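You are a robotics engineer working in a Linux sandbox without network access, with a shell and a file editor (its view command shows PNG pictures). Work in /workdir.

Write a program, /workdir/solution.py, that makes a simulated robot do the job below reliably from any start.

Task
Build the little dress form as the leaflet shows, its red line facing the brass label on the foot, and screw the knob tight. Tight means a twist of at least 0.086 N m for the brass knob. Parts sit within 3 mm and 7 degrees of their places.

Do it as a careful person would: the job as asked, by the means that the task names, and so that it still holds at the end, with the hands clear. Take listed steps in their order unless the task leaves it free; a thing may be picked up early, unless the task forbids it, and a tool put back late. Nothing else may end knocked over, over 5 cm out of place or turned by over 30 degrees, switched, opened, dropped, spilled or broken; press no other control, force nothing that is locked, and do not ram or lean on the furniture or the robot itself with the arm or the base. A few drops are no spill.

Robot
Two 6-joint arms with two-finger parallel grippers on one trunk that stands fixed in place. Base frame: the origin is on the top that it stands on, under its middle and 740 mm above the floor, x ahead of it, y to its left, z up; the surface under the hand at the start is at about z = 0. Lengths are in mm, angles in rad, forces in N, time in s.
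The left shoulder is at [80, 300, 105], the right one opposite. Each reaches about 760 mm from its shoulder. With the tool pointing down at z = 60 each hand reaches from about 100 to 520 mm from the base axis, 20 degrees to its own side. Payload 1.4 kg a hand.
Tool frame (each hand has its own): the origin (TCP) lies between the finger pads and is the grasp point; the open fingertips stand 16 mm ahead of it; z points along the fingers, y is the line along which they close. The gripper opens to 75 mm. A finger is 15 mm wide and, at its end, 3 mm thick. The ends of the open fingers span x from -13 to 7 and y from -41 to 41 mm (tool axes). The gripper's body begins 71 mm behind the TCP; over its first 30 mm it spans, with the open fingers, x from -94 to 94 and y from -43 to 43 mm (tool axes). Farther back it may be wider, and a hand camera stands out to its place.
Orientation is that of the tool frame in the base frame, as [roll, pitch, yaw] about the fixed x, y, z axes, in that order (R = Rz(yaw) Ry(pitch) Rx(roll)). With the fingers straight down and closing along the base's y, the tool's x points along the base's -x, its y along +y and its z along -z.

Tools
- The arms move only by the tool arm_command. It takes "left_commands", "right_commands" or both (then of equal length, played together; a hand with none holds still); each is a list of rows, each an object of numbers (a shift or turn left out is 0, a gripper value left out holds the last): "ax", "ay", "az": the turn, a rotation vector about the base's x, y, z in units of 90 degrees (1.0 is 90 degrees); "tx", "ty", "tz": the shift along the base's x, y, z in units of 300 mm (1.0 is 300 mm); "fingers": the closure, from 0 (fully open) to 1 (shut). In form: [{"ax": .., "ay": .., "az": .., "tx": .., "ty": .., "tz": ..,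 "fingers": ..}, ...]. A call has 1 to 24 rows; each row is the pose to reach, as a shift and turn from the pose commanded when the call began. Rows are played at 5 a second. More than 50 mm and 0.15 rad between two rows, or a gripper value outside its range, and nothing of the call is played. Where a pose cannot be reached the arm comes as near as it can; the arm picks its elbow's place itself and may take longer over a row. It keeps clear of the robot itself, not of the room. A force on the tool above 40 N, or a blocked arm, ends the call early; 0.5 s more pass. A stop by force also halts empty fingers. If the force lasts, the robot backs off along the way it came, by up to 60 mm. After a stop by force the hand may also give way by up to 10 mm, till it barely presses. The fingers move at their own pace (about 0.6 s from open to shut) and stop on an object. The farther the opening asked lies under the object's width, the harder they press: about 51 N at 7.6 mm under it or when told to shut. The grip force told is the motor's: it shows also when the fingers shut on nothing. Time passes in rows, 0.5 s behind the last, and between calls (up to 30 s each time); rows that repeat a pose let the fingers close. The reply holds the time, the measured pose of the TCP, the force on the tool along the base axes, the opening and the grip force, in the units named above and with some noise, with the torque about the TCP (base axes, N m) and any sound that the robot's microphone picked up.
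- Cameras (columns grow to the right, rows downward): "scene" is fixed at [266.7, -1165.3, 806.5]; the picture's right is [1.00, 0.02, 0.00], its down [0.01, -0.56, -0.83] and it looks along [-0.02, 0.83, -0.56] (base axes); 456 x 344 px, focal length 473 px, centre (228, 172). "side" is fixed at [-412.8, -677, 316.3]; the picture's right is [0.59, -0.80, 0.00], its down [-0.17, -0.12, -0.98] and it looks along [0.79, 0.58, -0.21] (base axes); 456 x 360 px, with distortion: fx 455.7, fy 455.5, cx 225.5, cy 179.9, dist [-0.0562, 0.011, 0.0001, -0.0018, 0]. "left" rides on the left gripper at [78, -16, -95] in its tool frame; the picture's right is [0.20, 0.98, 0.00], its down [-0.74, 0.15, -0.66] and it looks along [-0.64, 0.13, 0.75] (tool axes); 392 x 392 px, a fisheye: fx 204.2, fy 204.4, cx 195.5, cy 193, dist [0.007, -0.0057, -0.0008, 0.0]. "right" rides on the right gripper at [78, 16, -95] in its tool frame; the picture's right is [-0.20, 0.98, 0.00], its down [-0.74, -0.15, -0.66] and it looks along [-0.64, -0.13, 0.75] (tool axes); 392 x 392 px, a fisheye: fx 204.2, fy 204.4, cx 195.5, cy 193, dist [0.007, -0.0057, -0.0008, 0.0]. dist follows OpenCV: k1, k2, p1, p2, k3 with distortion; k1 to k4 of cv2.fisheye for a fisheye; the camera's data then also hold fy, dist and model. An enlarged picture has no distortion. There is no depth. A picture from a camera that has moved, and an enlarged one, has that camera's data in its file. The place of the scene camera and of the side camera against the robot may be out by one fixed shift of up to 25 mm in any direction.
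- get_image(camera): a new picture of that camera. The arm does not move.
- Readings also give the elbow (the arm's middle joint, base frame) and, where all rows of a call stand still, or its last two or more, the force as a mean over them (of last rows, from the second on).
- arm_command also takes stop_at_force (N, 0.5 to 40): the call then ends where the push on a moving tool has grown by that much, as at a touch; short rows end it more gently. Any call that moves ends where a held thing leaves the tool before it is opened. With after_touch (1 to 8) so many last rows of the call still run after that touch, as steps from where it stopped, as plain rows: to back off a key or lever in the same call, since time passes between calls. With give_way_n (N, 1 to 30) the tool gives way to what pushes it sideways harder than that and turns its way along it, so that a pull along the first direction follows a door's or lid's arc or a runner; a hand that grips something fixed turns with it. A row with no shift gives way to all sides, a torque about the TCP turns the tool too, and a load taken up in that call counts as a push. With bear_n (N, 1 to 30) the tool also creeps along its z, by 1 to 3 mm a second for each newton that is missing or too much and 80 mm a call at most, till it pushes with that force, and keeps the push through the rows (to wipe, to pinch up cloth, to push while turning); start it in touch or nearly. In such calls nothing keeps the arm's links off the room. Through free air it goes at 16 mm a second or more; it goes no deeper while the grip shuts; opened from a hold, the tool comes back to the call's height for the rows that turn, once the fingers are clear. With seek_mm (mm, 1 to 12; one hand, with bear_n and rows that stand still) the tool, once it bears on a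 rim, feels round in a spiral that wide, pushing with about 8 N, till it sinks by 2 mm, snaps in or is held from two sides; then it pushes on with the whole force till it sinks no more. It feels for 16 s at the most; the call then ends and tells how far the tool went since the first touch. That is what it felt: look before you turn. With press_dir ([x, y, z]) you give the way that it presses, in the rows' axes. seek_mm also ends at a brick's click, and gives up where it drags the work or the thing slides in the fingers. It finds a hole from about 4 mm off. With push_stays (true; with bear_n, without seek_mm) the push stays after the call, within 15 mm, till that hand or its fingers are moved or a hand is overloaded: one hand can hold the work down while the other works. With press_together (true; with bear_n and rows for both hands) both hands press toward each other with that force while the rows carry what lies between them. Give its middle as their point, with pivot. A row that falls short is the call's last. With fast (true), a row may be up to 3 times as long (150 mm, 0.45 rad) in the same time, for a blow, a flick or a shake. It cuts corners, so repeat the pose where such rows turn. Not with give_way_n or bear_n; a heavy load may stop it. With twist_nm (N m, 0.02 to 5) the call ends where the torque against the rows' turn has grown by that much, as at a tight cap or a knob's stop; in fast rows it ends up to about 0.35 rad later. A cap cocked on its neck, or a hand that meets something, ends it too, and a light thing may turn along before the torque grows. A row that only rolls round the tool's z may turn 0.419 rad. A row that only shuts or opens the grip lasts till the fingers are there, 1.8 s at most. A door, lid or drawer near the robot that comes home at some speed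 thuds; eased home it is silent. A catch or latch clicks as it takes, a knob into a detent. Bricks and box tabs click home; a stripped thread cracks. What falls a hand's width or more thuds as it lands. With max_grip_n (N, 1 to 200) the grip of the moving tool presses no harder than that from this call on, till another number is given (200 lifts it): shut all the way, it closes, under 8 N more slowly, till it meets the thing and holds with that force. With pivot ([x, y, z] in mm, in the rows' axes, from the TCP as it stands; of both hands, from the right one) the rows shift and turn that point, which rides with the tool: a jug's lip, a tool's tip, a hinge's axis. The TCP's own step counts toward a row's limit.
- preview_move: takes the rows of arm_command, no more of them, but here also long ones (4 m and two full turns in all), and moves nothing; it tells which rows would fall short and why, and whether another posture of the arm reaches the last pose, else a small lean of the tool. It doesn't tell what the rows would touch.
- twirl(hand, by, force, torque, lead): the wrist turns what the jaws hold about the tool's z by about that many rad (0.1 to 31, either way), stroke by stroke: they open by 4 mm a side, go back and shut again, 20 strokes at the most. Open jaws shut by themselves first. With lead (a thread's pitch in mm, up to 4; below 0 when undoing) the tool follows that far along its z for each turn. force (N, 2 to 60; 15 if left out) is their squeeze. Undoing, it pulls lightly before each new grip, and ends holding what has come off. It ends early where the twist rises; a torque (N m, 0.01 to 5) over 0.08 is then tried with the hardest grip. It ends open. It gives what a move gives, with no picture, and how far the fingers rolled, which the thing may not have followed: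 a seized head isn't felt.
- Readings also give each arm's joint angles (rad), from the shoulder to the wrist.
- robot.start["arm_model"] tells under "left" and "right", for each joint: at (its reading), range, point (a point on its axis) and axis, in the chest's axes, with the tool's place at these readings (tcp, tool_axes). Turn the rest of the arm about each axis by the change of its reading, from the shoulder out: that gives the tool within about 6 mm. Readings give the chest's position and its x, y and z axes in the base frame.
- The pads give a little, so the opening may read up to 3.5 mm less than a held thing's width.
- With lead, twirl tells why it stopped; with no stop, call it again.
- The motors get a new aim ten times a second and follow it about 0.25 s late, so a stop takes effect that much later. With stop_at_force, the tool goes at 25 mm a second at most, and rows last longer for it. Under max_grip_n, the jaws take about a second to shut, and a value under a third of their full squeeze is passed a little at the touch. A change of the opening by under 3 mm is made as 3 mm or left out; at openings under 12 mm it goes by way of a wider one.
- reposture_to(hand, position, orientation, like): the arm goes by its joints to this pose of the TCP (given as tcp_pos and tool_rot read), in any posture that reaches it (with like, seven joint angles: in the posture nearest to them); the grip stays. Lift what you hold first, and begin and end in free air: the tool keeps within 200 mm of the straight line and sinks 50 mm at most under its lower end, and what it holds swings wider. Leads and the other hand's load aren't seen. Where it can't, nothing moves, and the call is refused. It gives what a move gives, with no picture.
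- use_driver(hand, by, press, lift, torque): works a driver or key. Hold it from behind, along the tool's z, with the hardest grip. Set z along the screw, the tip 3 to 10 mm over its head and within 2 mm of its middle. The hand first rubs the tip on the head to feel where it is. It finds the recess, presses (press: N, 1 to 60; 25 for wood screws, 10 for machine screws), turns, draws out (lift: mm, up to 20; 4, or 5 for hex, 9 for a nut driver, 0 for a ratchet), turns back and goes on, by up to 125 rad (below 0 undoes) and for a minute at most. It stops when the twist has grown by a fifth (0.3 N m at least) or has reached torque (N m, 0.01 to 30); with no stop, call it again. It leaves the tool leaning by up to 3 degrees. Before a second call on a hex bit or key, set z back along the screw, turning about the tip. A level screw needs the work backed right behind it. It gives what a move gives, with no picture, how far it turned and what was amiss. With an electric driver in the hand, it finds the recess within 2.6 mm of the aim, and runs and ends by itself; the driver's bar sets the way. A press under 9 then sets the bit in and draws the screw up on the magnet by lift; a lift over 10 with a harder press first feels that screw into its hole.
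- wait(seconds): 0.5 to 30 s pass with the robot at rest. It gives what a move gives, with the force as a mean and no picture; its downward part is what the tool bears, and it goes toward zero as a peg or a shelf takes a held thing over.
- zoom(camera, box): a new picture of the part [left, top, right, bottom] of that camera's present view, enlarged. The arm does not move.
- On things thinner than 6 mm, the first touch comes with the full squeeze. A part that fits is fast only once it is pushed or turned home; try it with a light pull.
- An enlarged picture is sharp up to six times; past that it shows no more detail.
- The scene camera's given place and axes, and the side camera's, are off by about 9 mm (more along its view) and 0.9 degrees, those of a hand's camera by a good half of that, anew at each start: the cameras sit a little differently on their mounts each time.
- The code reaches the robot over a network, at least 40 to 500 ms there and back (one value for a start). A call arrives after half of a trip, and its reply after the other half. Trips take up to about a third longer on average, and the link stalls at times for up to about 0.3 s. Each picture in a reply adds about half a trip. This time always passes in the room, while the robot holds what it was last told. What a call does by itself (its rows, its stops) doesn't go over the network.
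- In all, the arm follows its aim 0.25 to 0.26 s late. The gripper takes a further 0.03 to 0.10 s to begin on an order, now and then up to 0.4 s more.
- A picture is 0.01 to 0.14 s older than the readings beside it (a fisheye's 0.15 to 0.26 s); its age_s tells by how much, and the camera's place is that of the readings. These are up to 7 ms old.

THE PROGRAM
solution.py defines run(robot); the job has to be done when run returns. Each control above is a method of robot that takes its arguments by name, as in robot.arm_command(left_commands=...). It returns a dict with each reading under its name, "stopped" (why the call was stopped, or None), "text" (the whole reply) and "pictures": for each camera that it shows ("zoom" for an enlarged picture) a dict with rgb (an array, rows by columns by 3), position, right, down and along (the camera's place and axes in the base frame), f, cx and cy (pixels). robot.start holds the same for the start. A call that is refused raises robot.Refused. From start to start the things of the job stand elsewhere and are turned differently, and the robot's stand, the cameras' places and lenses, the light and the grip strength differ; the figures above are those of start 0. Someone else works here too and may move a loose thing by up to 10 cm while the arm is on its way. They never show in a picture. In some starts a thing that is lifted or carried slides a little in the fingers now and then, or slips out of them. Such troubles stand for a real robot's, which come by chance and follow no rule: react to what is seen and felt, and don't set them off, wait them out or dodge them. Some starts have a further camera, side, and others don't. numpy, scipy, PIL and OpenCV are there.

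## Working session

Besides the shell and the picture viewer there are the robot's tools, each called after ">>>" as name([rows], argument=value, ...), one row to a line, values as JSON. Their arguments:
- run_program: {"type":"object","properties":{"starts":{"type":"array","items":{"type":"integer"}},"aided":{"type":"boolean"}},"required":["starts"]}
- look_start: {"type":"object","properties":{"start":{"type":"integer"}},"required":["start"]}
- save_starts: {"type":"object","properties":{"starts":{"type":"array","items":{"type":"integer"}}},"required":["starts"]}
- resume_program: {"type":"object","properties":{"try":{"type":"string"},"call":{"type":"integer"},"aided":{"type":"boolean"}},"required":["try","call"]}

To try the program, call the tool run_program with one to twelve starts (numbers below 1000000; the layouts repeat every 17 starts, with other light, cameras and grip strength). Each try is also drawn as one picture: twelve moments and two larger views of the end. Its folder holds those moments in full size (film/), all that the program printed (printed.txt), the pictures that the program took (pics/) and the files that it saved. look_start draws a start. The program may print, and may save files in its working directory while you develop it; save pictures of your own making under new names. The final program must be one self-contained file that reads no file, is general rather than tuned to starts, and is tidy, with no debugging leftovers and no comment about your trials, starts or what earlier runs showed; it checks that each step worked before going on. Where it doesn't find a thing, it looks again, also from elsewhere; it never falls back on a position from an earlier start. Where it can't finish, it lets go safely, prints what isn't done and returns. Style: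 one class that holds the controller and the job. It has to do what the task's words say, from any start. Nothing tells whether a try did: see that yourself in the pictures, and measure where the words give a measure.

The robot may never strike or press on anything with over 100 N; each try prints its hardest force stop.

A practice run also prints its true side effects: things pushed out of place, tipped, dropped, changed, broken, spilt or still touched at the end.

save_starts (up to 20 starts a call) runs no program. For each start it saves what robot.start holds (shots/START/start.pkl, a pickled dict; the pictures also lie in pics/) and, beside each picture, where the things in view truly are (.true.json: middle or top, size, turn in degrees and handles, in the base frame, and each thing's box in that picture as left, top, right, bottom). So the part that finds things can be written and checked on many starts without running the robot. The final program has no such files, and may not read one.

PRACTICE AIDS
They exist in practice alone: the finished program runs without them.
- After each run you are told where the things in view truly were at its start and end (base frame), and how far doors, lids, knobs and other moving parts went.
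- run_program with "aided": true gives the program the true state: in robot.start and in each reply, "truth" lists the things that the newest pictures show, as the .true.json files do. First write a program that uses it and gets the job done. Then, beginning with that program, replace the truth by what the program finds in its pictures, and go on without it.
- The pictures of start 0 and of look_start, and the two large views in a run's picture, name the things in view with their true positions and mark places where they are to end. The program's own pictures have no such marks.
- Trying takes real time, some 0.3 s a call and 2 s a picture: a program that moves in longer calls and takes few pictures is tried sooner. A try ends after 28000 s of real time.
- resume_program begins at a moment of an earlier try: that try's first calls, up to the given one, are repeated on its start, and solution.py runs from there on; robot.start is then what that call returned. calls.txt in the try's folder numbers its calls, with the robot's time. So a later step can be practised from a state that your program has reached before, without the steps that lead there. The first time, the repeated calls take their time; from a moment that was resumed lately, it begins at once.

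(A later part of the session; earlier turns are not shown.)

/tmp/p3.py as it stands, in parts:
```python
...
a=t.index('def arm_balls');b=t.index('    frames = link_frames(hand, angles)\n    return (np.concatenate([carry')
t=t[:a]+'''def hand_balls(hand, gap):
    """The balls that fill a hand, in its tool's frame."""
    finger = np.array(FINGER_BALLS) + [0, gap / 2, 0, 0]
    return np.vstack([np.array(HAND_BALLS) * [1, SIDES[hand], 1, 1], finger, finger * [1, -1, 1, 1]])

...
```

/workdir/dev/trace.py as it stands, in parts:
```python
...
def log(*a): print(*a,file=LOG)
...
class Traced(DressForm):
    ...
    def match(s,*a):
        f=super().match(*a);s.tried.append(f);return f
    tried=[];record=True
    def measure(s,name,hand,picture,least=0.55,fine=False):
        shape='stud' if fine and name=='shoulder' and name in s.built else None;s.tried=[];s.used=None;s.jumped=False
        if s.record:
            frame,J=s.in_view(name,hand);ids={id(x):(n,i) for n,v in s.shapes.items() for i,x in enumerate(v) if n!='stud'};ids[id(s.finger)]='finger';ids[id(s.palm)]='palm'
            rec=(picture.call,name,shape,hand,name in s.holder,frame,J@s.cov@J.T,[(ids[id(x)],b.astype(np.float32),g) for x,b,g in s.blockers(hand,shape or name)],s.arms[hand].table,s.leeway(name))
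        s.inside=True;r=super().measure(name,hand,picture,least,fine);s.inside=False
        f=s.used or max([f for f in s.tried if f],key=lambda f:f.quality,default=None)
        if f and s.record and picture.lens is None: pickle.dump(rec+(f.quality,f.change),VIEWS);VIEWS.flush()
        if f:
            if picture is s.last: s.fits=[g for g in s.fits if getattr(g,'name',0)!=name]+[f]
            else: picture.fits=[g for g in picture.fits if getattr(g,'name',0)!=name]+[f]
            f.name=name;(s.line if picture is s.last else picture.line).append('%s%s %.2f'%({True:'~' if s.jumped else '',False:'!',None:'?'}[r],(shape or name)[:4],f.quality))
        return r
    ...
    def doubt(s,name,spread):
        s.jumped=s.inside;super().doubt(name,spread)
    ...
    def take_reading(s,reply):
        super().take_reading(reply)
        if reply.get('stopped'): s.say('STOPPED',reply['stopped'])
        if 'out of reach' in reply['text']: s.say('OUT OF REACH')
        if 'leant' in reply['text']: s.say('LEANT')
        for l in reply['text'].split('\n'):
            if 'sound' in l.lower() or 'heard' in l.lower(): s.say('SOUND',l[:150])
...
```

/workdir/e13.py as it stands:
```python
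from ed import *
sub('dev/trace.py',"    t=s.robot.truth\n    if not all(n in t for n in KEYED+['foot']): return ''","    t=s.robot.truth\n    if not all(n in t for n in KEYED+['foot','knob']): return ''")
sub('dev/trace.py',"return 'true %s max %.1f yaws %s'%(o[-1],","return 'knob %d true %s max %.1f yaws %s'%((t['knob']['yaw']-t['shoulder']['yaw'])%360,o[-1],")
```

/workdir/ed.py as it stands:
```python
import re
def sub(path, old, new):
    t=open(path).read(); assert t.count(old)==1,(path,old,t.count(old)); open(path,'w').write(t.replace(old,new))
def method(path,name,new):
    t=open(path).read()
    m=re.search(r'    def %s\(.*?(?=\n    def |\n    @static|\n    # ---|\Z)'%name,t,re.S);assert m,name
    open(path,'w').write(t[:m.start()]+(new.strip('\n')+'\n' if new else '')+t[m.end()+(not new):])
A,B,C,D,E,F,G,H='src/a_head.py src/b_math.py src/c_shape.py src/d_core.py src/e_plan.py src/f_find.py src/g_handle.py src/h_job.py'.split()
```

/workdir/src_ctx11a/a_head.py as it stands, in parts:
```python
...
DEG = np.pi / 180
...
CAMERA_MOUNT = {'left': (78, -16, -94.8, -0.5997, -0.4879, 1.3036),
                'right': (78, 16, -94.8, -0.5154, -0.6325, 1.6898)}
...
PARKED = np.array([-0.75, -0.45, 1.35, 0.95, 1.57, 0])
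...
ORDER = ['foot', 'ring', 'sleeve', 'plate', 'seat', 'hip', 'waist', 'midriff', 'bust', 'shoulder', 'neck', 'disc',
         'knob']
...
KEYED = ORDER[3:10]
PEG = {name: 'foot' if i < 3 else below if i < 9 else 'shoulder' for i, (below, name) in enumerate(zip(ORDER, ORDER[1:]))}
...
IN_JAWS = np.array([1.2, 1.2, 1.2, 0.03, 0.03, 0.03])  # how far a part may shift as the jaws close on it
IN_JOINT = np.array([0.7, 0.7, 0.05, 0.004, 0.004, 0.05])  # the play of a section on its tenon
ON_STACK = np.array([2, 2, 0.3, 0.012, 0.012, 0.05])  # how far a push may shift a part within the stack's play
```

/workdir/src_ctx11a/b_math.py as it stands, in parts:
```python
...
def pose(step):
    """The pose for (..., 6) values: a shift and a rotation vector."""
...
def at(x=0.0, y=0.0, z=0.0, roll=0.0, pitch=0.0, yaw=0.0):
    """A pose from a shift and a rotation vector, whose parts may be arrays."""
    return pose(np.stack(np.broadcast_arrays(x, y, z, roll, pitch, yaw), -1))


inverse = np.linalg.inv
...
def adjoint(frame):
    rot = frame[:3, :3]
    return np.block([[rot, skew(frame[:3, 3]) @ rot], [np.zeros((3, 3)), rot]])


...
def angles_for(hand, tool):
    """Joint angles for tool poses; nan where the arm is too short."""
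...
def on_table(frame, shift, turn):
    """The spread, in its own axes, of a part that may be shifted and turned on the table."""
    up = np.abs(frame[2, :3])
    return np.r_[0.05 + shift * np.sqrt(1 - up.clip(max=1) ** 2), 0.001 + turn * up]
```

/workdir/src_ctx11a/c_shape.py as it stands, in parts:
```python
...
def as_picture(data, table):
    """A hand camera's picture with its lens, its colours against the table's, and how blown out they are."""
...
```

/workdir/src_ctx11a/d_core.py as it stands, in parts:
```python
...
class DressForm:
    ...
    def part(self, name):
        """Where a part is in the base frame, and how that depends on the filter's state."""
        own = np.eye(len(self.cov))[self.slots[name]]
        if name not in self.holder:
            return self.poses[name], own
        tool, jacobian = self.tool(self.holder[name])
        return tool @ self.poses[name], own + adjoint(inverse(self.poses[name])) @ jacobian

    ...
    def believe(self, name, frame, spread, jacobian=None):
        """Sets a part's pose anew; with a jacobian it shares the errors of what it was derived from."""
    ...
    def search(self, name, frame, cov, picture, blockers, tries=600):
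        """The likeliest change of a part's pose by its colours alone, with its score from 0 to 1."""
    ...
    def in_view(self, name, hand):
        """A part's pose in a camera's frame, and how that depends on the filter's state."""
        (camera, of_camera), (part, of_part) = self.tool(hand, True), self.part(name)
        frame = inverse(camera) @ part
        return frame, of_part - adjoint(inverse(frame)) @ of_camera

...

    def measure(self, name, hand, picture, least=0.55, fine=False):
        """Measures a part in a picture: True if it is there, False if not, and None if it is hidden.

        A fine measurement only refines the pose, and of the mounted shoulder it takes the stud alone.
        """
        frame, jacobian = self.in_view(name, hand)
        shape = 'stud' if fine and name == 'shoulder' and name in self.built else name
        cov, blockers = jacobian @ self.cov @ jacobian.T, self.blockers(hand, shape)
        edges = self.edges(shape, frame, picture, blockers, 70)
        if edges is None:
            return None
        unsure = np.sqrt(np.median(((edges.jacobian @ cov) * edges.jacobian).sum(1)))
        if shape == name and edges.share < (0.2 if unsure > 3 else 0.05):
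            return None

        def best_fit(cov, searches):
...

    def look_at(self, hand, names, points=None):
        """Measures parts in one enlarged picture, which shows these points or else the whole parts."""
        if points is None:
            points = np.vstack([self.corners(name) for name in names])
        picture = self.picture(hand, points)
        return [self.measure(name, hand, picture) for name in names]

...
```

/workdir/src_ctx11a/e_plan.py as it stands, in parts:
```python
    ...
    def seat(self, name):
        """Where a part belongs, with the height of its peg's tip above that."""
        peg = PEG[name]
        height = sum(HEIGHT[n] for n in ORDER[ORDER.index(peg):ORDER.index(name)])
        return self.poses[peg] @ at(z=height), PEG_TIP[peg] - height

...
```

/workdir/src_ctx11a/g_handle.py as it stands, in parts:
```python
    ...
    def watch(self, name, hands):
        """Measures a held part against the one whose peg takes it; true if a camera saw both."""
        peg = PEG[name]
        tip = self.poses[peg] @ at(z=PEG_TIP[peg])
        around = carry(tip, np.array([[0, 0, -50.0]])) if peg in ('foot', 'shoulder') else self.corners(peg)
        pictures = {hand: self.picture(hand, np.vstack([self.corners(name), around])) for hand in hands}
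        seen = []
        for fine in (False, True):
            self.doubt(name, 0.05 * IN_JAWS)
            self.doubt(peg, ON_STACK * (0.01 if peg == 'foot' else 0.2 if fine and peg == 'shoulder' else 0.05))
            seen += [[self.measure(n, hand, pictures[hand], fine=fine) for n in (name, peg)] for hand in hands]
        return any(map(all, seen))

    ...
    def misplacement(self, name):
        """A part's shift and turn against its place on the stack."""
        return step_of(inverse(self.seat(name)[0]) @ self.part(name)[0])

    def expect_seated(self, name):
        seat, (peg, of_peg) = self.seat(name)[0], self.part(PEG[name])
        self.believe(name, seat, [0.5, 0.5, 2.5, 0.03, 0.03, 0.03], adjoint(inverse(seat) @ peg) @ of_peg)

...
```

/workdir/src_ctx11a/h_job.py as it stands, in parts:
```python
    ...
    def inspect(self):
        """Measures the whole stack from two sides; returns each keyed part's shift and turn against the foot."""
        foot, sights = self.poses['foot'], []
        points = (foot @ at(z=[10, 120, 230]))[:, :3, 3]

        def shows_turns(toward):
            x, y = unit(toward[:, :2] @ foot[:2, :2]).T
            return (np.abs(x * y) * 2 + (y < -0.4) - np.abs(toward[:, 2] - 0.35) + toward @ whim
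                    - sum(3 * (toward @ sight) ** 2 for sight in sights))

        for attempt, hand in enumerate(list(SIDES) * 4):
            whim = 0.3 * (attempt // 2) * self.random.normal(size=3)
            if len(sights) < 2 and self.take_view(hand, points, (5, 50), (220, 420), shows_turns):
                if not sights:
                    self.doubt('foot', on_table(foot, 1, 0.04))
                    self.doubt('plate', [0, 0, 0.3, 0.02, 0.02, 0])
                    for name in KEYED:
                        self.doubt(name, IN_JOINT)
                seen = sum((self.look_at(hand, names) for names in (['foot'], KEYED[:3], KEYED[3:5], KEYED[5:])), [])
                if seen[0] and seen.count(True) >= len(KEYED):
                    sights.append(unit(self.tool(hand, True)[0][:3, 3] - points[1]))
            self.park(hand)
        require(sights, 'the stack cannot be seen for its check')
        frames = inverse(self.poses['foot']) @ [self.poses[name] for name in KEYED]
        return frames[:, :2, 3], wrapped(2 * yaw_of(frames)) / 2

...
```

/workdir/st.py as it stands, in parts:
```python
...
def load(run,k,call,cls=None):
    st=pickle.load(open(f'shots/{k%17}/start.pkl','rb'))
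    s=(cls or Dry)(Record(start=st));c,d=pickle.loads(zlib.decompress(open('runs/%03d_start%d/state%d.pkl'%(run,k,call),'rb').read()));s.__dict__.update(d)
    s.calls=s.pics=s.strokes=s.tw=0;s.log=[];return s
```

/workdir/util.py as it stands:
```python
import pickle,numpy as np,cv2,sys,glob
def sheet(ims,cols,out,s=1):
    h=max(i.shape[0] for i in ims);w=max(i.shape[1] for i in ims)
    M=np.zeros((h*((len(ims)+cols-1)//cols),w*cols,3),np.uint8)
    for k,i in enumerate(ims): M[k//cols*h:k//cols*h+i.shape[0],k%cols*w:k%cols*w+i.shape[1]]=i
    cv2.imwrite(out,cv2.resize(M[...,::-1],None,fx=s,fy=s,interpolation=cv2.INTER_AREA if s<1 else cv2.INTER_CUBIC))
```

```bash
cd /workdir; for k in 53 57 59 61 64 65 66 67 68 69 70 71; do echo "== $k strokes $(./lg 59 $k stroke | wc -l) gaps $(./lg 59 $k knob_gap | wc -l)"; ./lg 59 $k stroke | tail -1; W=190 ./lg 59 $k 'inspect' | tail -n +2 | sed 's/inspect twists//' | tail -4; done
```

```text
== 53 strokes 25 gaps 77
  2071   stroke 7 6 8 13 16 20 F [0.3, -1.7, 0.0]
  2112   [ -1.9  -4.4  -7.1  -9.6 -12.4 -14.2 -15.3] [1.14 0.32] max 1.2 knob 321 true [ 0.1  -0.03] max 0.3 yaws [-2, -4, -7, -9, -11, -13, -16]
  2165   [ -1.6  -4.3  -7.   -9.5 -12.2 -14.6 -15.6] [1.08 0.07] max 1.1 knob 321 true [ 0.1  -0.03] max 0.3 yaws [-2, -4, -7, -9, -11, -13, -16]
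  2229   [-1.  -1.5 -3.6 -3.2 -2.5 -1.2  0.7] [1.36 1.64] max 2.1 knob 321 true [-0.26  1.03] max 1.3 yaws [-1, -1, -3, -2, -2, -1, 1]
  2294   [ 0.3  0.  -1.6 -1.1  0.2  0.3  0.8] [-0.46 -0.91] max 1.0 knob 321 true [-0.48  0.05] max 1.1 yaws [0, 0, -2, -1, 1, 1, 1]
== 57 strokes 25 gaps 64
  1846   stroke 5 6 8 11 14 20 26 F [0.9, -1.7, -0.1]
  1888   [ -4.8  -7.5  -9.8 -12.2 -14.7 -17.1 -19.1] [1.89 0.03] max 2.0 knob 268 true [-0.    0.63] max 0.6 yaws [-5, -7, -9, -12, -14, -16, -18]
  1950   [-1.   1.5 -0.8 -0.9  1.   0.6  3. ] [ 0.32 -1.92] max 2.0 knob 268 true [-1.02 -1.49] max 1.8 yaws [-1, 2, -1, -1, 1, 1, 3]
  2013   [ 0.2  1.8 -0.5 -0.6 -0.3 -0.2 -0.1] [ 1.41 -0.17] max 1.8 knob 268 true [ 0.03 -1.16] max 1.2 yaws [0, 2, 0, 0, 0, 1, 0]
== 59 strokes 25 gaps 63
  2214   stroke 6 3 12 7 17 18 F [-1.8, 1.1, -0.4]
  2261   [ -2.   -4.2  -6.5  -8.7 -10.2 -10.4 -11.8] [-0.26 -0.32] max 0.7 knob 140 true [ 0.01 -0.24] max 0.9 yaws [-2, -4, -6, -8, -10, -10, -12]
  2330   [-0.8 -0.3 -2.5 -1.5 -0.8 -0.2  0.1] [-0.36  1.68] max 2.4 knob 140 true [0.24 1.04] max 1.7 yaws [0, 0, -2, -1, 0, 1, 1]
  2401   [ 0.5  0.1 -2.  -0.9 -1.3 -2.9 -3.9] [-0.48  1.42] max 1.6 knob 140 true [-0.58  0.76] max 1.3 yaws [1, 1, -1, 0, -1, -2, -3]
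== 61 strokes 25 gaps 60
  2925   stroke 4 7 7 7 12 18 18 F [0.5, -3.2, 0.0]
  2977   [ -2.6  -4.9  -7.7  -9.7 -11.1 -14.4 -15.8] [0.1  1.08] max 1.1 knob 50 true [-1.16  0.45] max 1.2 yaws [-2, -5, -7, -9, -11, -13, -15]
  3055   [ 1.   2.1 -0.9 -2.6 -1.8 -0.7  0.8] [1.28 0.19] max 1.3 knob 51 true [0.48 0.7 ] max 1.1 yaws [1, 3, 1, 0, -1, 0, 2]
== 64 strokes 25 gaps 83
  1832   stroke 7 12 10 12 22 28 F [0.3, -2.4, 0.4]
  2005   [ 1.3  1.3 -0.6  0.8  2.3  4.   5.2] [ 1.35 -0.35] max 1.9 knob 257 true [ 0.83 -0.01] max 1.4 yaws [1, 1, -1, 1, 2, 4, 5]
  2070   [ 0.3  0.2 -1.8 -0.2  1.9  2.3  0.4] [ 2.06 -0.85] max 2.5 knob 257 true [ 1. -1.] max 2.2 yaws [0, 0, -2, 0, 2, 2, 0]
  2135   [ 1.3  1.3 -0.9  0.1  1.4  1.7  2.1] [ 1.68 -1.87] max 2.8 knob 256 true [-0.1 -1. ] max 1.5 yaws [1, 2, -1, 1, 2, 2, 3]
  2202   [-0.4 -0.4 -2.3 -0.9  0.   0.7  1. ] [ 0.07 -0.89] max 1.6 knob 257 true [-0.03 -0.  ] max 1.5 yaws [-1, 0, -2, -1, 0, 1, 1]
== 65 strokes 25 gaps 78
  2093   stroke 4 3 5 8 8 15 19 18 F [-1.6, -0.6, -2.0]
  2134   [ -2.9  -5.   -5.9  -9.3 -10.6 -11.9 -13.1] [-1.96  1.29] max 2.3 knob 125 true [-1.34  0.64] max 1.5 yaws [-4, -6, -8, -10, -11, -13, -14]
  2189   [ 3.9  4.3  3.4  0.6 -0.1  0.5 -0.8] [-1.91  2.16] max 2.9 knob 125 true [0.19 1.01] max 1.1 yaws [4, 4, 2, 2, 1, 1, -1]
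  2248   [ 0.8  0.7 -1.1 -1.1  7.3  1.   0.9] [-3.43  0.49] max 4.1 knob 125 true [0.19 1.01] max 1.1 yaws [0, 0, -2, -2, -1, -2, -1]
  2307   [ 0.7  1.  -0.8 -1.1 -0.  -1.3 -0.8] [-0.49  1.52] max 1.9 knob 125 true [0.38 0.02] max 1.6 yaws [0, 0, -2, -2, -3, -3, -2]
== 66 strokes 25 gaps 82
  2070   stroke 8 7 5 12 18 16 10 17 27 F [1.5, -1.9, 0.2]
  2106   [ -3.5  -5.5  -7.8 -10.  -11.9 -14.7 -16.4] [-0.67 -0.55] max 1.0 knob 217 true [-0.34 -1.11] max 1.2 yaws [-3, -5, -8, -10, -12, -14, -16]
  2165   [-0.7 -2.3 -4.4 -2.3 -1.4 -0.3 -0.6] [-1.32 -0.65] max 1.6 knob 217 true [ 0.1 -1. ] max 1.5 yaws [0, -2, -4, -2, -1, 0, 0]
  2227   [-1.4 -1.4 -3.7 -1.2  0.3  0.3  1.2] [-1.03 -1.56] max 2.1 knob 217 true [ 0.07 -1.  ] max 1.2 yaws [-2, -2, -4, -2, -1, 0, 1]
  2286   [-1.6 -1.3 -3.2 -1.1  0.4  0.9  0.8] [-1.16 -0.74] max 2.1 knob 218 true [1.07 0.04] max 1.6 yaws [-2, -2, -4, -2, 0, 0, 0]
== 67 strokes 29 gaps 96
  2005   stroke 16 18 F [-0.3, -2.1, 1.4]
  1340   [ -4.1  -4.8  -6.1  -7.4 -10.4 -12.1 -14.3] [0.07 0.04] max 0.5 knob 114 true [ 0.48 -0.06] max 0.8 yaws [-4, -5, -6, -7, -9, -12, -14]
  2060   [ -0.9  -2.7  -5.3  -7.5 -10.1 -12.4 -14.1] [-1.88  1.14] max 2.2 knob 169 true [-0.52 -1.06] max 1.3 yaws [-1, -3, -6, -8, -10, -13, -14]
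  2127   [ 1.2  1.7 -0.5  0.9  0.6 -0.1 -0.3] [-0.62  1.26] max 1.4 knob 169 true [0. 1.] max 1.0 yaws [2, 2, 0, 1, 1, 1, 0]
== 68 strokes 25 gaps 84
  2197   stroke 4 4 10 11 12 17 19 F [-2.0, 0.4, -1.8]
  2242   [  0.7  -1.8  -3.   -6.8  -8.4 -10.5 -12.6] [-2.22 -0.17] max 2.2 knob 158 true [0.56 0.53] max 1.0 yaws [-1, -3, -5, -8, -10, -12, -14]
  2314   [ 0.2 -0.4 -1.4 -3.9 -2.1 -0.7 -0.1] [-3.08  0.42] max 3.1 knob 159 true [0.11 0.59] max 1.4 yaws [0, -1, -3, -4, -3, -2, -1]
  2378   [ 0.2  7.5  9.9  7.7  5.4  2.8 -1. ] [-2.8   0.57] max 3.3 knob 158 true [0.88 1.33] max 1.8 yaws [0, 0, -2, -2, -3, -2, -4]
  2444   [-0.3  0.1 -0.3 -1.3 -0.8 -1.8 -4.1] [-1.4   1.15] max 1.8 knob 158 true [ 0.96 -0.09] max 1.8 yaws [-1, -1, -3, -3, -3, -3, -4]
== 69 strokes 25 gaps 77
  1843   stroke 7 5 7 11 16 21 F [0.6, -1.9, -0.7]
  1878   [ -4.7  -7.   -9.5 -14.8 -15.  -17.  -18.3] [2.29 0.65] max 3.4 knob 272 true [-0.15  1.16] max 1.2 yaws [-4, -6, -9, -10, -11, -13, -14]
  1946   [-0.3  2.1 -0.1  2.3  2.8  2.5  3.2] [1.64 0.08] max 2.1 knob 272 true [-0.62 -0.19] max 0.9 yaws [0, 3, 1, 3, 3, 3, 4]
  2004   [ 0.9  1.5 -0.7  1.1  1.5  0.6  0.3] [-0.25  0.3 ] max 1.0 knob 272 true [ 0.26 -0.81] max 1.5 yaws [1, 2, -1, 1, 2, 1, 1]
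== 70 strokes 25 gaps 90
  2198   stroke 5 3 13 11 18 24 F [-1.2, -2.5, -0.7]
  1555   [ -4.5  -4.9  -5.9  -7.1  -8.6 -10.4 -11.7] [ 0.14 -0.13] max 0.6 knob 85 true [-0.26 -0.97] max 1.2 yaws [-5, -5, -6, -7, -8, -10, -12]
  2244   [ -3.6  -5.7  -8.4 -11.1 -13.9 -15.6 -17.1] [-0.39  0.31] max 0.5 knob 325 true [-0.84  0.19] max 0.9 yaws [-4, -6, -8, -11, -13, -15, -17]
  2319   [-1.  -1.8 -4.2 -4.8 -4.6 -3.5 -2. ] [ 0.84 -0.17] max 1.2 knob 325 true [0.82 0.8 ] max 1.3 yaws [-1, -2, -4, -4, -4, -3, -2]
  2398   [-0.6  1.  -1.  -0.9  0.8  0.9  0.7] [-0.17  0.57] max 1.0 knob 325 true [-0.48  0.05] max 0.5 yaws [-1, 1, -1, 0, 2, 2, 1]
== 71 strokes 28 gaps 93
  1890   stroke 2 5 10 12 15 20 26 F [1.1, -3.5, -0.1]
  2400   [-0.5 -0.2 -0.6  0.4 -0.2  0.1 -0.7] [1.53 1.82] max 2.8 knob 270 true [-0.61 -1.11] max 1.3 yaws [1, 2, 0, 2, 2, 1, 1]
  2468   [-1.7 -3.3 -4.3 -1.6 -5.4 -2.9 -0.4] [3.21 2.46] max 5.0 knob 270 true [-0.16 -0.24] max 1.0 yaws [0, 0, -1, 1, 2, 2, 2]
  2537   [-0.2  0.8 -0.   2.6  1.9  3.1  2.4] [2.27 3.23] max 3.9 knob 270 true [-0.2  -0.24] max 0.8 yaws [1, 2, 1, 3, 3, 3, 3]
  2604   [-0.7 -0.3 -0.4  0.5 -0.   0.9 -0.5] [1.24 3.37] max 3.6 knob 269 true [-0.61 -1.11] max 1.3 yaws [1, 1, 0, 1, 1, 1, 1]
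```

```bash
cd /workdir && for k in 53 57 59 61 64 65 66 67 68 69 70 71; do echo "== $k $(./lg 59 $k 'FAILED' | awk '{print $2}' | sort | uniq -c | tr '\n' ' ' | tr -s ' ')"; W=130 ./lg 59 $k 'TRUE|STOP|LEANT|OUT OF|SOUND|hand_over|put_aside' | grep -v 'held thing' | head -8; done
```

```text
== 53  1 grip_knob 10 lower 17 move 
  1233 put_aside knob #895
== 57  17 move 1 set_down 1 still_held 9 take_view 
  1039  TRUE knob held [ 336.36 -103.26   53.6 ] ([321.0, 200.0, 11.0], -134.0, 'tilt', 90)
== 59  1 confirm 25 move 1 pick 1 still_held 
   187  TRUE sleeve  [149.37 381.17  -0.01] ([134.0, 294.0, 18.0], 101.0, 'tilt', 0)
   987  TRUE bust held [410.9   10.54 223.27] ([343.0, 290.0, 20.0], 91.0, 'tilt', 0)
== 61  8 lower 58 move 2 route 1 still_held 11 take_view 
   918  OUT OF REACH
   920  OUT OF REACH
   921  TRUE bust held [156.76 116.63 237.31] ([363.0, -93.0, 20.0], 127.0, 'tilt', 0)
   992  OUT OF REACH
   995  OUT OF REACH
   997  OUT OF REACH
  1000  OUT OF REACH
  1003  OUT OF REACH
== 64  1 lower 13 move 
== 65  1 grip_knob 11 move 1 screw 3 set_down 3 still_held 
   576  TRUE midriff held [241.46  62.54  39.74] ([372.0, -34.0, 18.0], -91.0, 'tilt', 0)
   776  SOUND heard: thud
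   784  TRUE bust held [241.32  58.52  39.75] ([283.0, 279.0, 20.0], 177.0, 'tilt', 0)
  1333  SOUND heard: thud
  1338  TRUE knob held [ 239.66 -102.27   50.03] ([296.0, -137.0, 11.0], -118.0, 'tilt', 90)
== 66  1 confirm 1 grip_knob 16 move 1 pick 1 screw 
    96  TRUE ring  [114.75  66.16  -0.02] ([134.0, 164.0, 9.0], 39.0, 'tilt', 0)
== 67  1 confirm 1 grip_knob 25 move 3 pick 1 screw 
    91  TRUE ring  [ 465.97 -100.     -0.04] ([493.0, -152.0, 9.0], -8.0, 'tilt', 0)
   121  STOPPED stopped in row 9 (left hand): the force on the tool passed its limit at 40 N (the readings are from after the stop
   123  TRUE plate  [ 411.41 -210.64    0.  ] ([416.0, -207.0, 11.0], -91.0, 'tilt', 0)
   123  TRUE ring  [ 490.3  -154.76    0.  ] ([493.0, -152.0, 9.0], -8.0, 'tilt', 0)
   157  TRUE plate  [ 410.88 -210.88    0.  ] ([416.0, -207.0, 11.0], -91.0, 'tilt', 0)
   157  TRUE ring  [ 489.58 -155.      0.  ] ([493.0, -152.0, 9.0], -8.0, 'tilt', 0)
== 68  1 grip_knob 17 move 1 pick 1 screw 
   585  TRUE waist  [555.13 -80.07  -0.02] ([551.0, -76.0, 18.0], 98.0, 'tilt', 0)
== 69  1 confirm 19 move 1 pick 
   194  TRUE sleeve  [257.73 186.6   -0.03] ([181.0, 192.0, 18.0], -49.0, 'tilt', 0)
  1931  OUT OF REACH
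== 70  1 confirm 1 grip_knob 14 move 1 pick 1 screw 
   193  TRUE sleeve  [420.67 114.    -0.01] ([341.0, 137.0, 18.0], 177.0, 'tilt', 0)
== 71  1 confirm 22 move 1 pick 22 take_view 
   672  TRUE midriff  [ 240.14 -150.25   -0.  ] ([196.0, -110.0, 18.0], -179.0, 'tilt', 0)
```

```bash
cd /workdir && cat st.py; cat sh.py; ls runs/059_start68/pics | tail -4; ls runs/059_start68/pics | wc -l; cat runs/059_start68/pics/$(ls runs/059_start68/pics | grep json | grep -v true | tail -1); grep -B14 -A2 '2378 *inspect' runs/059_start68/log.txt | cut -c1-150; tail -5 runs/059_start68/calls.txt | cut -c1-200
```

```text
import zlib
exec(open('t15.py').read().replace("if __name__=='__main__'","if 0"))
def load(run,k,call,cls=None):
    st=pickle.load(open(f'shots/{k%17}/start.pkl','rb'))
    s=(cls or Dry)(Record(start=st));c,d=pickle.loads(zlib.decompress(open('runs/%03d_start%d/state%d.pkl'%(run,k,call),'rb').read()));s.__dict__.update(d)
    s.calls=s.pics=s.strokes=s.tw=0;s.log=[];return s
import sys,glob,cv2
from util import sheet
ims=[];d=None
for a in sys.argv[1:]:
    if '_' in a: d='runs/%03d_start%s'%(int(a.split('_')[0]),a.split('_')[1])
    else: ims.append(cv2.imread('%s/p%03d.jpg'%(d,int(a)))[...,::-1])
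sheet(ims,min(3,len(ims)) if len(ims)!=4 else 2,'v/a.png',0.66 if len(ims)>2 else 1)
989_zoom.json
989_zoom.png
992_zoom.json
992_zoom.png
778
{"position": [218.0, -130.8, 255.4], "right": [0.1444, 0.9509, -0.2738], "down": [-0.484, 0.3092, 0.8187], "along": [0.8631, 0.0143, 0.5048], "f": 499.3, "cx": 176.0, "cy": 277.9, "age_s": 0.199}        p363 l neck 1.00 disc 1.00 knob 0.98
  2322  knob_gap 0.09 [ 351.72 -128.26  281.83] [-22.13  26.41  51.64]
  2324  rock left #1413
         p364 l neck 1.00 disc 0.99 knob 0.99
  2324   knob_gap 0.10 [ 351.11 -128.61  281.93] [ 1.54  1.15 12.56]
  2330   gap 21.4 11.9
        p365 l foot 0.88
        p366 l plat 0.98 seat 0.95 hip 0.97
        p367 l wais 1.00 midr 0.97
        p368 l bust 0.98 shou 0.99
        p369 r foot 0.98
        p370 r plat 0.99 ~seat 0.86 ~hip 0.88
        p371 r wais 0.88 midr 0.88
        p372 r bust 0.76 shou 0.98
  2378  inspect twists [ 0.2  7.5  9.9  7.7  5.4  2.8 -1. ] [-2.8   0.57] max 3.3 knob 158 true [0.88 1.33] max 1.8 yaws [0, 0, -2, -2, -3, -2, -4]
        p373 l neck 1.00 disc 1.00 knob 0.98
  2386  knob_gap 0.08 [ 351.99 -128.16  282.12] [-22.53  27.53  47.45]
1469 2438.5 s zoom
1470 2442.2 s arm_command
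1471 2443.6 s arm_command
1472 2445.2 s arm_command
1473 2446.9 s arm_command
```

```bash
cd /workdir && python sh.py 59_68 365 366 367 369 370 372
```

```text
(no output)
```

View /workdir/v/a.png

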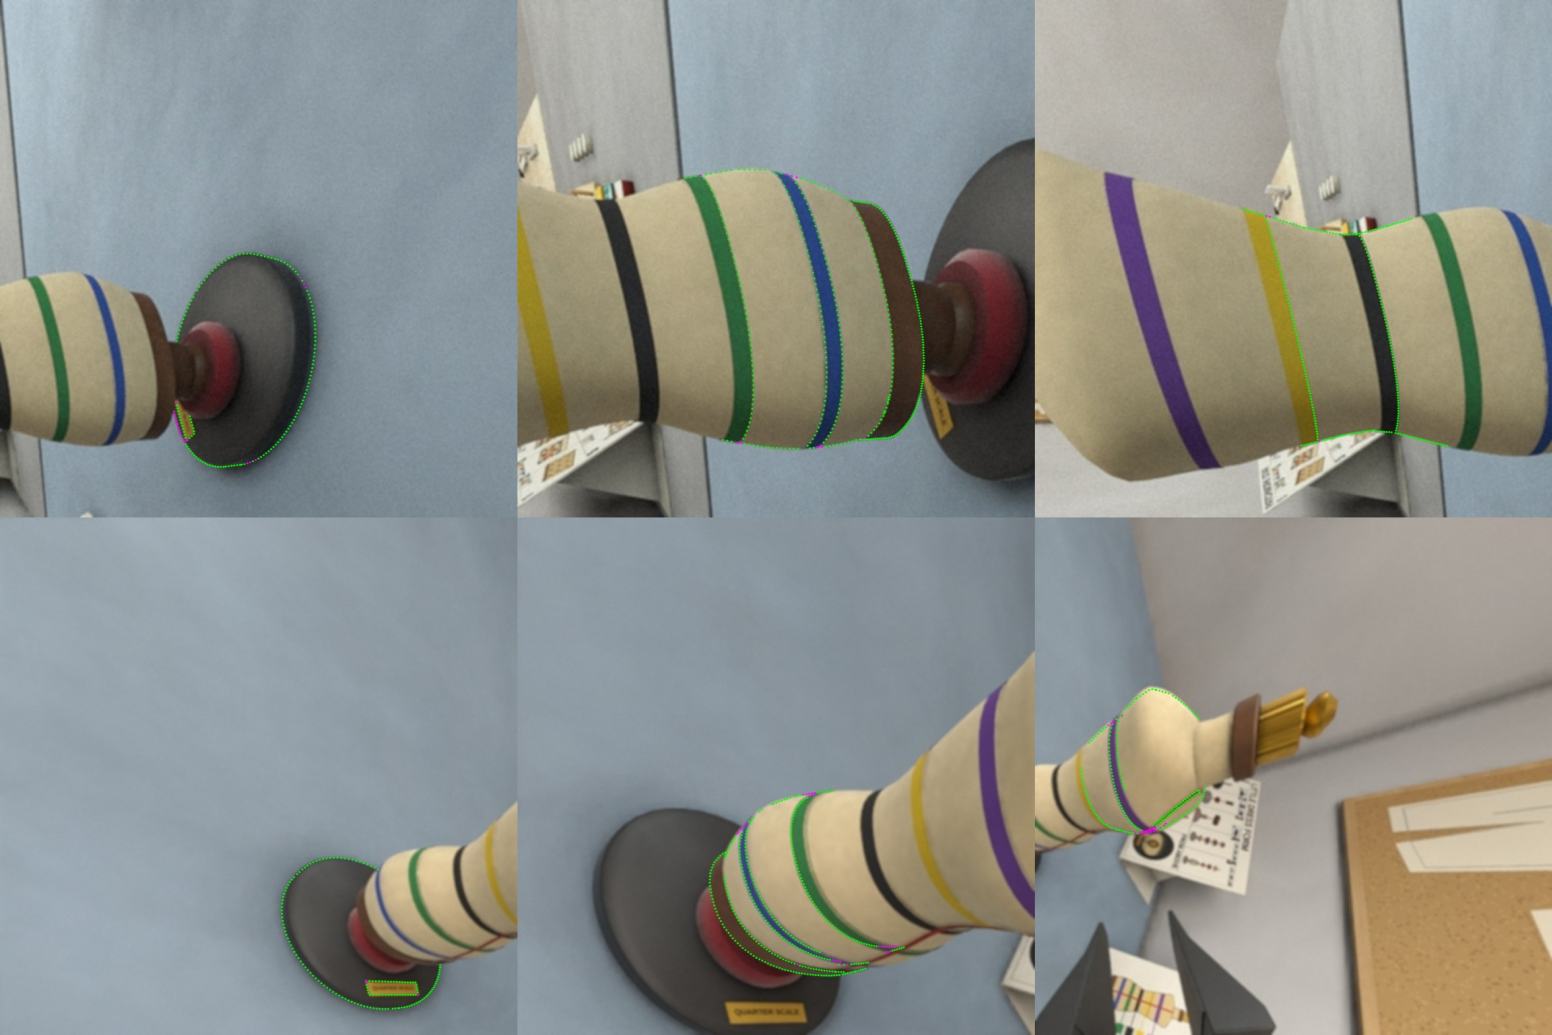

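```bash
cd /workdir && cat > t29.py <<'EOF'
# offline replay of inspections
import sys,re,json,glob
from PIL import Image
exec(open('st.py').read())
def cases(run,ks):
    for k in ks:
        d='runs/%03d_start%d'%(run,k);L=open(d+'/log.txt').read().split('\n')
        calls=[l.split() for l in open(d+'/calls.txt')];zs=[(float(c[1]),int(c[0])) for c in calls if c[-1]=='zoom']
        marks=[int(x) for x in re.findall(r'#(\d+)',' '.join(L))]
        for i,l in enumerate(L):
            m=re.search(r'(\d+) +inspect twists \[(.*?)\] \[(.*?)\].*true \[(.*?)\] max (\S+) yaws \[(.*)\]',l)
            if not m: continue
            j=i;ps=[]
            while j>0 and 'inspect' not in L[j-1] and 'finish' not in L[j-1]:
                j-=1;p=re.match(r' +p\d+ ([lr])(.*)',L[j])
                if p and not re.search('neck|disc|knob',p[2]): ps.insert(0,{'l':'left','r':'right'}[p[1]])
            cs=[c for t,c in zs if t<=float(m[1])+.5][-len(ps):]
            f=lambda x:np.array([float(v) for v in x.replace(',',' ').split()])
            yield Record(k=k,d=d,hands=ps,calls=cs,mark=max(x for x in marks if x<cs[0]),old=(f(m[2]),f(m[3])),shift=f(m[4]),yaws=f(m[6]),t=m[1])
class Off(DressForm):
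    def picture(s,hand,points=None):
        c=s.queue.pop(0);j=json.load(open('%s/pics/%03d_zoom.json'%(s.d,c)));j['rgb']=np.array(Image.open('%s/pics/%03d_zoom.png'%(s.d,c)).convert('RGB'))
        return as_picture(j,s.arms[hand].table)
    def park(s,hand): s.arms[hand].angles=PARKED.copy();return True
    def take_view(s,hand,*a):
        if not s.queue or s.hands[-len(s.queue)]!=hand: return False
        j=json.load(open('%s/pics/%03d_zoom.json'%(s.d,s.queue[0])));cam=at(*j['position']);cam[:3,:3]=Rotation.from_matrix(np.array([j['right'],j['down'],j['along']]).T).as_matrix()
        q=angles_for(hand,cam@inverse(pose(CAMERA_MOUNT[hand])));s.read_angles=lambda h:q if h==hand else PARKED
        s.take_reading(s.reading);return True
if __name__=='__main__':
    R=[]
    for c in cases(int(sys.argv[1]),map(int,sys.argv[2:])):
        s=load(int(sys.argv[1]),c.k,c.mark,Off);s.d=c.d;s.queue=list(c.calls);s.hands=c.hands
        try: sh,tu=s.inspect()
        except Unfinished: print(c.k,c.t,'NOT SEEN');continue
        r=[np.abs(c.old[0]-c.yaws).max(),np.hypot(*(c.old[1]-c.shift)),np.abs(tu/DEG-c.yaws).max(),np.hypot(*(sh[-1]-c.shift)),np.hypot(*sh.T).max()];R.append(r)
        if r[2]>2.5 or r[3]>1.7: print(c.k,c.t,len(c.calls),np.round(r,1),np.round(tu/DEG,1),c.yaws,sh[-1],c.shift)
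    R=np.array(R);print(len(R),'rms',np.round(np.sqrt((R**2).mean(0)),2),'max',np.round(R.max(0),1))
EOF
cat > e14.py <<'EOF'
from ed import *
sub(D,'''    def measure(self, name, hand, picture, least=0.55, fine=False):
        """Measures a part in a picture: True if it is there, False if not, and None if it is hidden.

        A fine measurement only refines the pose, and of the mounted shoulder it takes the stud alone.
        """
        frame, jacobian = self.in_view(name, hand)
        shape = 'stud' if fine and name == 'shoulder' and name in self.built else name
''','''    def measure(self, name, hand, picture, least=0.55, fine=False, shape=None):
        """Measures a part in a picture: True if it is there, False if not, and None if it is hidden.

        A fine measurement does not reckon with an unnoticed shift, and `shape` may name a piece of the part.
        """
        frame, jacobian = self.in_view(name, hand)
        shape = shape or name
''')
sub(D,'''    def look_at(self, hand, names, points=None):''','''    def look_at(self, hand, names, points=None, fine=False):''')
sub(D,"return [self.measure(name, hand, picture) for name in names]","return [self.measure(name, hand, picture, fine=fine) for name in names]")
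sub(G,"""            self.doubt(peg, ON_STACK * (0.01 if peg == 'foot' else 0.2 if fine and peg == 'shoulder' else 0.05))
            seen += [[self.measure(n, hand, pictures[hand], fine=fine) for n in (name, peg)] for hand in hands]
""","""            shape = 'stud' if fine and peg == 'shoulder' else peg
            self.doubt(peg, ON_STACK * {'foot': 0.01, 'stud': 0.2}.get(shape, 0.05))
            seen += [[self.measure(name, hand, picture, fine=fine), self.measure(peg, hand, picture, fine=fine, shape=shape)]
                     for hand, picture in pictures.items()]
""")
method(G,'expect_seated','''    def expect_seated(self, name, spread=(0.5, 0.5, 2.5, 0.03, 0.03, 0.03), height=0.0):
        seat, (peg, of_peg) = self.seat(name)[0] @ at(z=height), self.part(PEG[name])
        self.believe(name, seat, spread, adjoint(inverse(seat) @ peg) @ of_peg)
''')
sub(H,"""                    self.doubt('plate', [0, 0, 0.3, 0.02, 0.02, 0])
                    for name in KEYED:
                        self.doubt(name, IN_JOINT)
                seen = sum((self.look_at(hand, names) for names in (['foot'], KEYED[:3], KEYED[3:5], KEYED[5:])), [])
""","""                    for name, height in heights.items():
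                        self.expect_seated(name, IN_JOINT * (1 + (name == 'plate')), height)
                seen = self.look_at(hand, ['foot'])
                for names in (KEYED[:3], KEYED[3:5], KEYED[5:]):
                    seen += self.look_at(hand, names, fine=True)
""")
sub(H,"""        points = (foot @ at(z=[10, 120, 230]))[:, :3, 3]
""","""        points = (foot @ at(z=[10, 120, 230]))[:, :3, 3]
        heights = {name: self.misplacement(name)[2] * (name == 'knob') for name in ORDER[3:]}
""")
sub(A,"IN_JOINT = np.array([0.7, 0.7, 0.05, 0.004, 0.004, 0.05])","IN_JOINT = np.array([0.5, 0.5, 0.2, 0.001, 0.001, 0.04])")
sub('dev/trace.py',"""least=0.55,fine=False):
        shape='stud' if fine and name=='shoulder' and name in s.built else None;s.tried""","""least=0.55,fine=False,shape=None):
        shape=shape if shape!=name else None;s.tried""")
sub('dev/trace.py',"super().measure(name,hand,picture,least,fine)","super().measure(name,hand,picture,least,fine,shape)")
EOF
PYTHONPATH=. python e14.py; ./mk; cat > ev29 <<'EOF'
#!/bin/bash
./mk; export OMP_NUM_THREADS=1; python t29.py 59 53 57 59 61 64 65 66 > a.txt 2>&1 & python t29.py 59 67 68 69 70 71 > b.txt 2>&1; wait; cat a.txt b.txt
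EOF
chmod +x ev29; time ./ev29
```

```text
Traceback (most recent call last):
  File "/workdir/t29.py", line 34, in <module>
    try: sh,tu=s.inspect()
               ~~~~~~~~~^^
  File "<string>", line 1863, in inspect
  File "/workdir/t29.py", line 27, in take_view
    j=json.load(open('%s/pics/%03d_zoom.json'%(s.d,s.queue[0])));cam=at(*j['position']);cam[:3,:3]=Rotation.from_matrix(np.array([j['right'],j['down'],j['along']]).T).as_matrix()
                ~~~~^^^^^^^^^^^^^^^^^^^^^^^^^^^^^^^^^^^^^^^^^^^
FileNotFoundError: [Errno 2] No such file or directory: 'runs/059_start53/pics/1071_zoom.json'
Traceback (most recent call last):
  File "/workdir/t29.py", line 34, in <module>
    try: sh,tu=s.inspect()
               ~~~~~~~~~^^
  File "<string>", line 1870, in inspect
  File "<string>", line 908, in look_at
  File "/workdir/t29.py", line 22, in picture
    c=s.queue.pop(0);j=json.load(open('%s/pics/%03d_zoom.json'%(s.d,c)));j['rgb']=np.array(Image.open('%s/pics/%03d_zoom.png'%(s.d,c)).convert('RGB'))
                                 ~~~~^^^^^^^^^^^^^^^^^^^^^^^^^^^^^^^^^^
FileNotFoundError: [Errno 2] No such file or directory: 'runs/059_start67/pics/822_zoom.json'
real	0m1.099s
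user	0m1.177s
sys	0m0.232s
```

```bash
cd /workdir && ls runs/059_start53/pics | grep json | grep -v true | sort -n | awk -F_ '$1>1060 && $1<1100' | tr '\n' ' '; sed -n 1068,1092p runs/059_start53/calls.txt | tr '\n' ';'; grep -n -B12 -m1 inspect runs/059_start53/log.txt | cut -c1-100; head -3 runs/059_start53/calls.txt; ls runs/059_start53/pics | sort -n | head -12 | tr '\n' ' '
```

```text
1068_zoom.json 1069_zoom.json 1072_zoom.json 1073_zoom.json 1076_zoom.json 1077_zoom.json 1081_zoom.json 1082_zoom.json 1093_zoom.json 1094_zoom.json 1099_zoom.json 1068 1447.2 s arm_command;1069 1449.0 s arm_command;1070 1452.5 s arm_command;1071 1452.5 s zoom;1072 1452.7 s zoom;1073 1453.1 s zoom;1074 1453.3 s zoom;1075 1457.0 s arm_command;1076 1461.9 s arm_command;1077 1463.5 s arm_command;1078 1463.5 s zoom;1079 1463.7 s zoom;1080 1464.0 s zoom;1081 1464.2 s zoom;1082 1469.1 s arm_command;1083 1470.7 s arm_command;1084 1471.9 s arm_command;1085 1473.1 s arm_command;1086 1474.3 s arm_command;1087 1475.8 s arm_command;1088 1480.6 s arm_command;1089 1482.8 s arm_command;1090 1482.9 s zoom;1091 1484.5 s arm_command;1092 1488.0 s arm_command;651-  1437  seated True [-1.11 -0.83  6.67 -0.24 -0.23 -1.14]
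652-  1437 finish #1066
653-  1449  arrive right [-2.46  4.62  5.84]
654-        p312 l foot 0.98
655-        p313 l plat 0.99 seat 0.77 hip 0.90
656-        p314 l wais 0.97 midr 0.86
657-        p315 l bust 0.92 shou 0.97
658-        p316 r foot 0.90
659-        p317 r plat 0.99 seat 0.93 hip 0.97
660-        p318 r wais 0.99 midr 0.96
661-        p319 r bust 1.00 shou 0.97
662-  1473  arrive right [ 4.83 -5.49 -8.12]
663:  1474  inspect twists [ 0.   0.4  0.2  0.4 -0.5 -0.2  0.2] [-0.71  0.03] max 1.5 knob 333 true 
1 0.8 s reposture_to
2 0.9 s get_image
3 2.8 s arm_command
000_left.json 000_left.png 000_right.json 000_right.png 000_scene.json 000_scene.png 000_side.json 000_side.png 002_left.json 002_left.png 005_right.json 005_right.png 
```

```bash
cd /workdir && cat > e15.py <<'EOF'
from ed import *
sub('t29.py',"        marks=","        fs=sorted(int(f.split('/')[-1].split('_')[0]) for f in glob.glob(d+'/pics/*_zoom.png'));assert len(fs)==len(zs);num=dict(zip([c for t,c in zs],fs))\n        marks=")
sub('t29.py',"calls=cs,","calls=[num[c] for c in cs],")
EOF
PYTHONPATH=. python e15.py; time ./ev29
```

```text
53 2229 8 [1.2 1.7 1.2 2.5 2.7] [-0.7 -1.4 -3.5 -3.2 -2.4 -1.   0.8] [-1. -1. -3. -2. -2. -1.  1.] [2.18 1.63] [-0.26  1.03]
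57 1888 8 [1.1 2.  1.5 2.1 2. ] [ -4.7  -7.6 -10.  -12.3 -14.7 -17.5 -19. ] [ -5.  -7.  -9. -12. -14. -16. -18.] [1.98 0.02] [-0.    0.63]
59 2330 8 [1.2 0.9 1.1 2.  2.9] [-0.6 -0.3 -2.5 -1.5 -0.7 -0.1  0.2] [ 0.  0. -2. -1.  0.  1.  1.] [-1.12  2.47] [0.24 1.04]
61 2155 8 [1.  2.2 1.  1.8 2.2] [0.3 1.  0.3 1.3 3.  3.6 4. ] [0. 0. 1. 2. 4. 4. 4.] [-1.19  1.88] [-0.92  0.15]
61 2977 8 [1.4 1.4 1.8 1.7 2.1] [ -2.9  -4.9  -7.7 -10.1 -11.9 -14.8 -15.8] [ -2.  -5.  -7.  -9. -11. -13. -15.] [-0.5   2.03] [-1.16  0.45]
64 2135 8 [0.9 2.  0.9 1.7 2.6] [ 1.   1.1 -0.9  0.2  1.3  1.5  2.1] [ 1.  2. -1.  1.  2.  2.  3.] [ 1.42 -1.82] [-0.1 -1. ]
65 2189 8 [1.4 2.4 1.  1.7 2.3] [4.  4.7 2.2 1.5 0.5 0.9 0. ] [ 4.  4.  2.  2.  1.  1. -1.] [-1.38  1.68] [0.19 1.01]
66 2286 8 [0.9 2.4 1.1 1.9 1.9] [-1.9 -1.4 -3.1 -1.2  0.4  1.1  0.7] [-2. -2. -4. -2.  0.  0.  0.] [-0.55 -1.03] [1.07 0.04]
35 rms [2.22 1.54 1.09 1.28 1.76] max [8.3 3.7 1.9 2.5 2.9]
68 2162 8 [2.7 2.7 1.6 2.3 0.9] [ -3.8  -5.7  -7.4  -9.  -11.4 -13.6 -16.3] [ -4.  -7.  -8. -10. -13. -15. -17.] [-0.86 -0.03] [ 1.4  -0.17]
68 2314 8 [1.6 3.2 1.  2.2 2.3] [ 0.2 -0.7 -2.5 -3.  -2.2 -1.1 -0.3] [ 0. -1. -3. -4. -3. -2. -1.] [-1.99  1.07] [0.11 0.59]
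68 2378 8 [11.9  3.8  1.1  2.2  1.1] [ 0.5  1.  -0.9 -1.  -2.6 -2.5 -3.9] [ 0.  0. -2. -2. -3. -2. -4.] [-1.1   0.29] [0.88 1.33]
68 2444 8 [2.7 2.7 1.5 2.  1.3] [-0.1  0.2 -2.1 -1.5 -1.6 -2.2 -3.7] [-1. -1. -3. -3. -3. -3. -4.] [-0.78  0.88] [ 0.96 -0.09]
69 1878 8 [4.8 2.5 1.4 2.1 1.8] [ -5.2  -7.4  -9.7 -11.4 -12.1 -13.9 -15.3] [ -4.  -6.  -9. -10. -11. -13. -14.] [1.77 0.39] [-0.15  1.16]
69 1946 8 [1.1 2.3 1.1 2.2 2.1] [ 0.2  2.  -0.1  2.4  2.8  2.7  3.5] [0. 3. 1. 3. 3. 3. 4.] [1.47 0.37] [-0.62 -0.19]
71 1243 8 [1.  2.4 1.2 2.2 0.8] [-0.5 -0.2 -0.   0.  -0.1 -0.1  0.6] [0. 1. 1. 1. 1. 1. 1.] [ 0.56 -0.07] [-1.53 -0.6 ]
71 2002 8 [0.9 2.5 0.8 2.  2.6] [-1.3 -1.8 -3.8 -3.9 -3.8 -2.6 -1.6] [-1. -2. -4. -4. -3. -2. -1.] [-1.59  2.1 ] [-0.93  0.25]
71 2067 8 [1.1 2.9 1.5 2.9 3.1] [ 0.4  0.3 -1.8 -1.4 -0.2  0.5 -0.4] [ 1.  1. -1.  0.  1.  2.  0.] [-0.43  3.09] [-0.97  0.25]
71 2131 8 [6.  3.  4.4 2.  2.2] [ 1.7  1.1 -1.3 -3.4  0.   0.7 -2.3] [2. 2. 0. 1. 1. 1. 1.] [0.15 1.79] [-0.13 -0.23]
71 2264 8 [2.1 3.7 1.8 3.3 3.2] [-0.5 -0.9 -1.7 -0.5  0.2 -0.1 -1.2] [ 0.  0. -1.  1.  2.  1.  0.] [1.14 2.75] [-0.97  0.25]
71 2333 8 [1.8 4.3 1.7 3.3 3.1] [-0.4 -0.3 -1.7  0.3  0.6  1.1  1. ] [ 1.  1. -1.  2.  2.  2.  2.] [0.55 3.03] [-0.16 -0.24]
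71 2400 8 [2.2 3.6 1.9 3.  2.5] [-0.   0.1 -0.3  0.6  0.7  0.8 -0. ] [1. 2. 0. 2. 2. 1. 1.] [1.28 1.2 ] [-0.61 -1.11]
71 2468 8 [7.4 4.3 5.5 2.1 2.9] [ 0.   0.1 -1.4 -0.3 -3.5 -2.5  1.6] [ 0.  0. -1.  1.  2.  2.  2.] [0.58 1.71] [-0.16 -0.24]
71 2537 8 [1.2 4.3 1.2 2.2 2. ] [0.6 1.1 0.3 2.2 1.8 2.5 2.3] [1. 2. 1. 3. 3. 3. 3.] [1.29 1.33] [-0.2  -0.24]
71 2604 8 [1.7 4.8 1.2 3.5 2.5] [-0.1 -0.2 -1.1  0.4  0.3  0.4 -0. ] [1. 1. 0. 1. 1. 1. 1.] [1.42 1.69] [-0.61 -1.11]
31 rms [3.2  2.62 1.73 1.94 1.88] max [11.9  4.8  5.5  3.5  3.2]
real	0m33.001s
user	0m54.822s
sys	0m0.861s
```

```bash
cd /workdir && cp src/h_job.py h0.py && cp src/a_head.py a0.py && cat > e16.py <<'EOF'
from ed import *
import sys
v=sys.argv[1]
if '1' in v:
    sub(H,"IN_JOINT * (1 + (name == 'plate')), height)","IN_JOINT * ([1,1,2,10,10,2] if name == 'plate' else 1), height)")
    sub(H,"        return frames[:, :2, 3], wrapped","        return frames[0,:2,3]+(inverse(frames[0])@frames)[:, :2, 3], wrapped")
if '2' in v: sub(A,"IN_JOINT = np.array([0.5, 0.5,","IN_JOINT = np.array([0.25, 0.25,")
if '3' in v: sub(H,"self.doubt('foot', on_table(foot, 1, 0.04))","self.doubt('foot', on_table(foot, 1, 0.04)+[0,0,1,.01,.01,0])")
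if '4' in v: sub(A,"0.2, 0.001, 0.001, 0.04])","0.1, 0.0003, 0.0003, 0.03])")
EOF
for v in 1 2 3 23 234 124; do cp h0.py src/h_job.py; cp a0.py src/a_head.py; PYTHONPATH=. python e16.py $v; echo V$v; ./ev29 | grep rms; done; cp h0.py src/h_job.py; cp a0.py src/a_head.py
```

```text
V1
35 rms [2.22 1.54 1.1  0.97 1.48] max [8.3 3.7 2.3 1.9 2.5]
31 rms [3.2  2.62 1.34 1.42 1.52] max [11.9  4.8  2.9  2.3  2.4]
V2
35 rms [2.22 1.54 1.11 1.13 1.54] max [8.3 3.7 2.2 2.1 2.5]
31 rms [3.2  2.62 1.39 1.7  1.53] max [11.9  4.8  3.2  3.4  2.6]
V3
35 rms [2.22 1.54 1.14 1.31 1.77] max [8.3 3.7 2.2 2.6 2.6]
31 rms [3.2  2.62 1.66 1.98 1.81] max [11.9  4.8  5.5  3.6  3.3]
V23
35 rms [2.22 1.54 1.15 1.09 1.46] max [8.3 3.7 2.1 2.3 2.1]
31 rms [3.2  2.62 1.43 1.6  1.39] max [11.9  4.8  3.3  2.9  2.6]
V234
35 rms [2.22 1.54 1.12 1.07 1.43] max [8.3 3.7 2.  2.  2.2]
31 rms [3.2  2.62 1.3  1.51 1.37] max [11.9  4.8  2.9  2.5  2.4]
V124
35 rms [2.22 1.54 1.06 0.85 1.2 ] max [8.3 3.7 1.7 1.5 2. ]
31 rms [3.2  2.62 1.32 1.21 1.14] max [11.9  4.8  3.1  2.   1.9]
```

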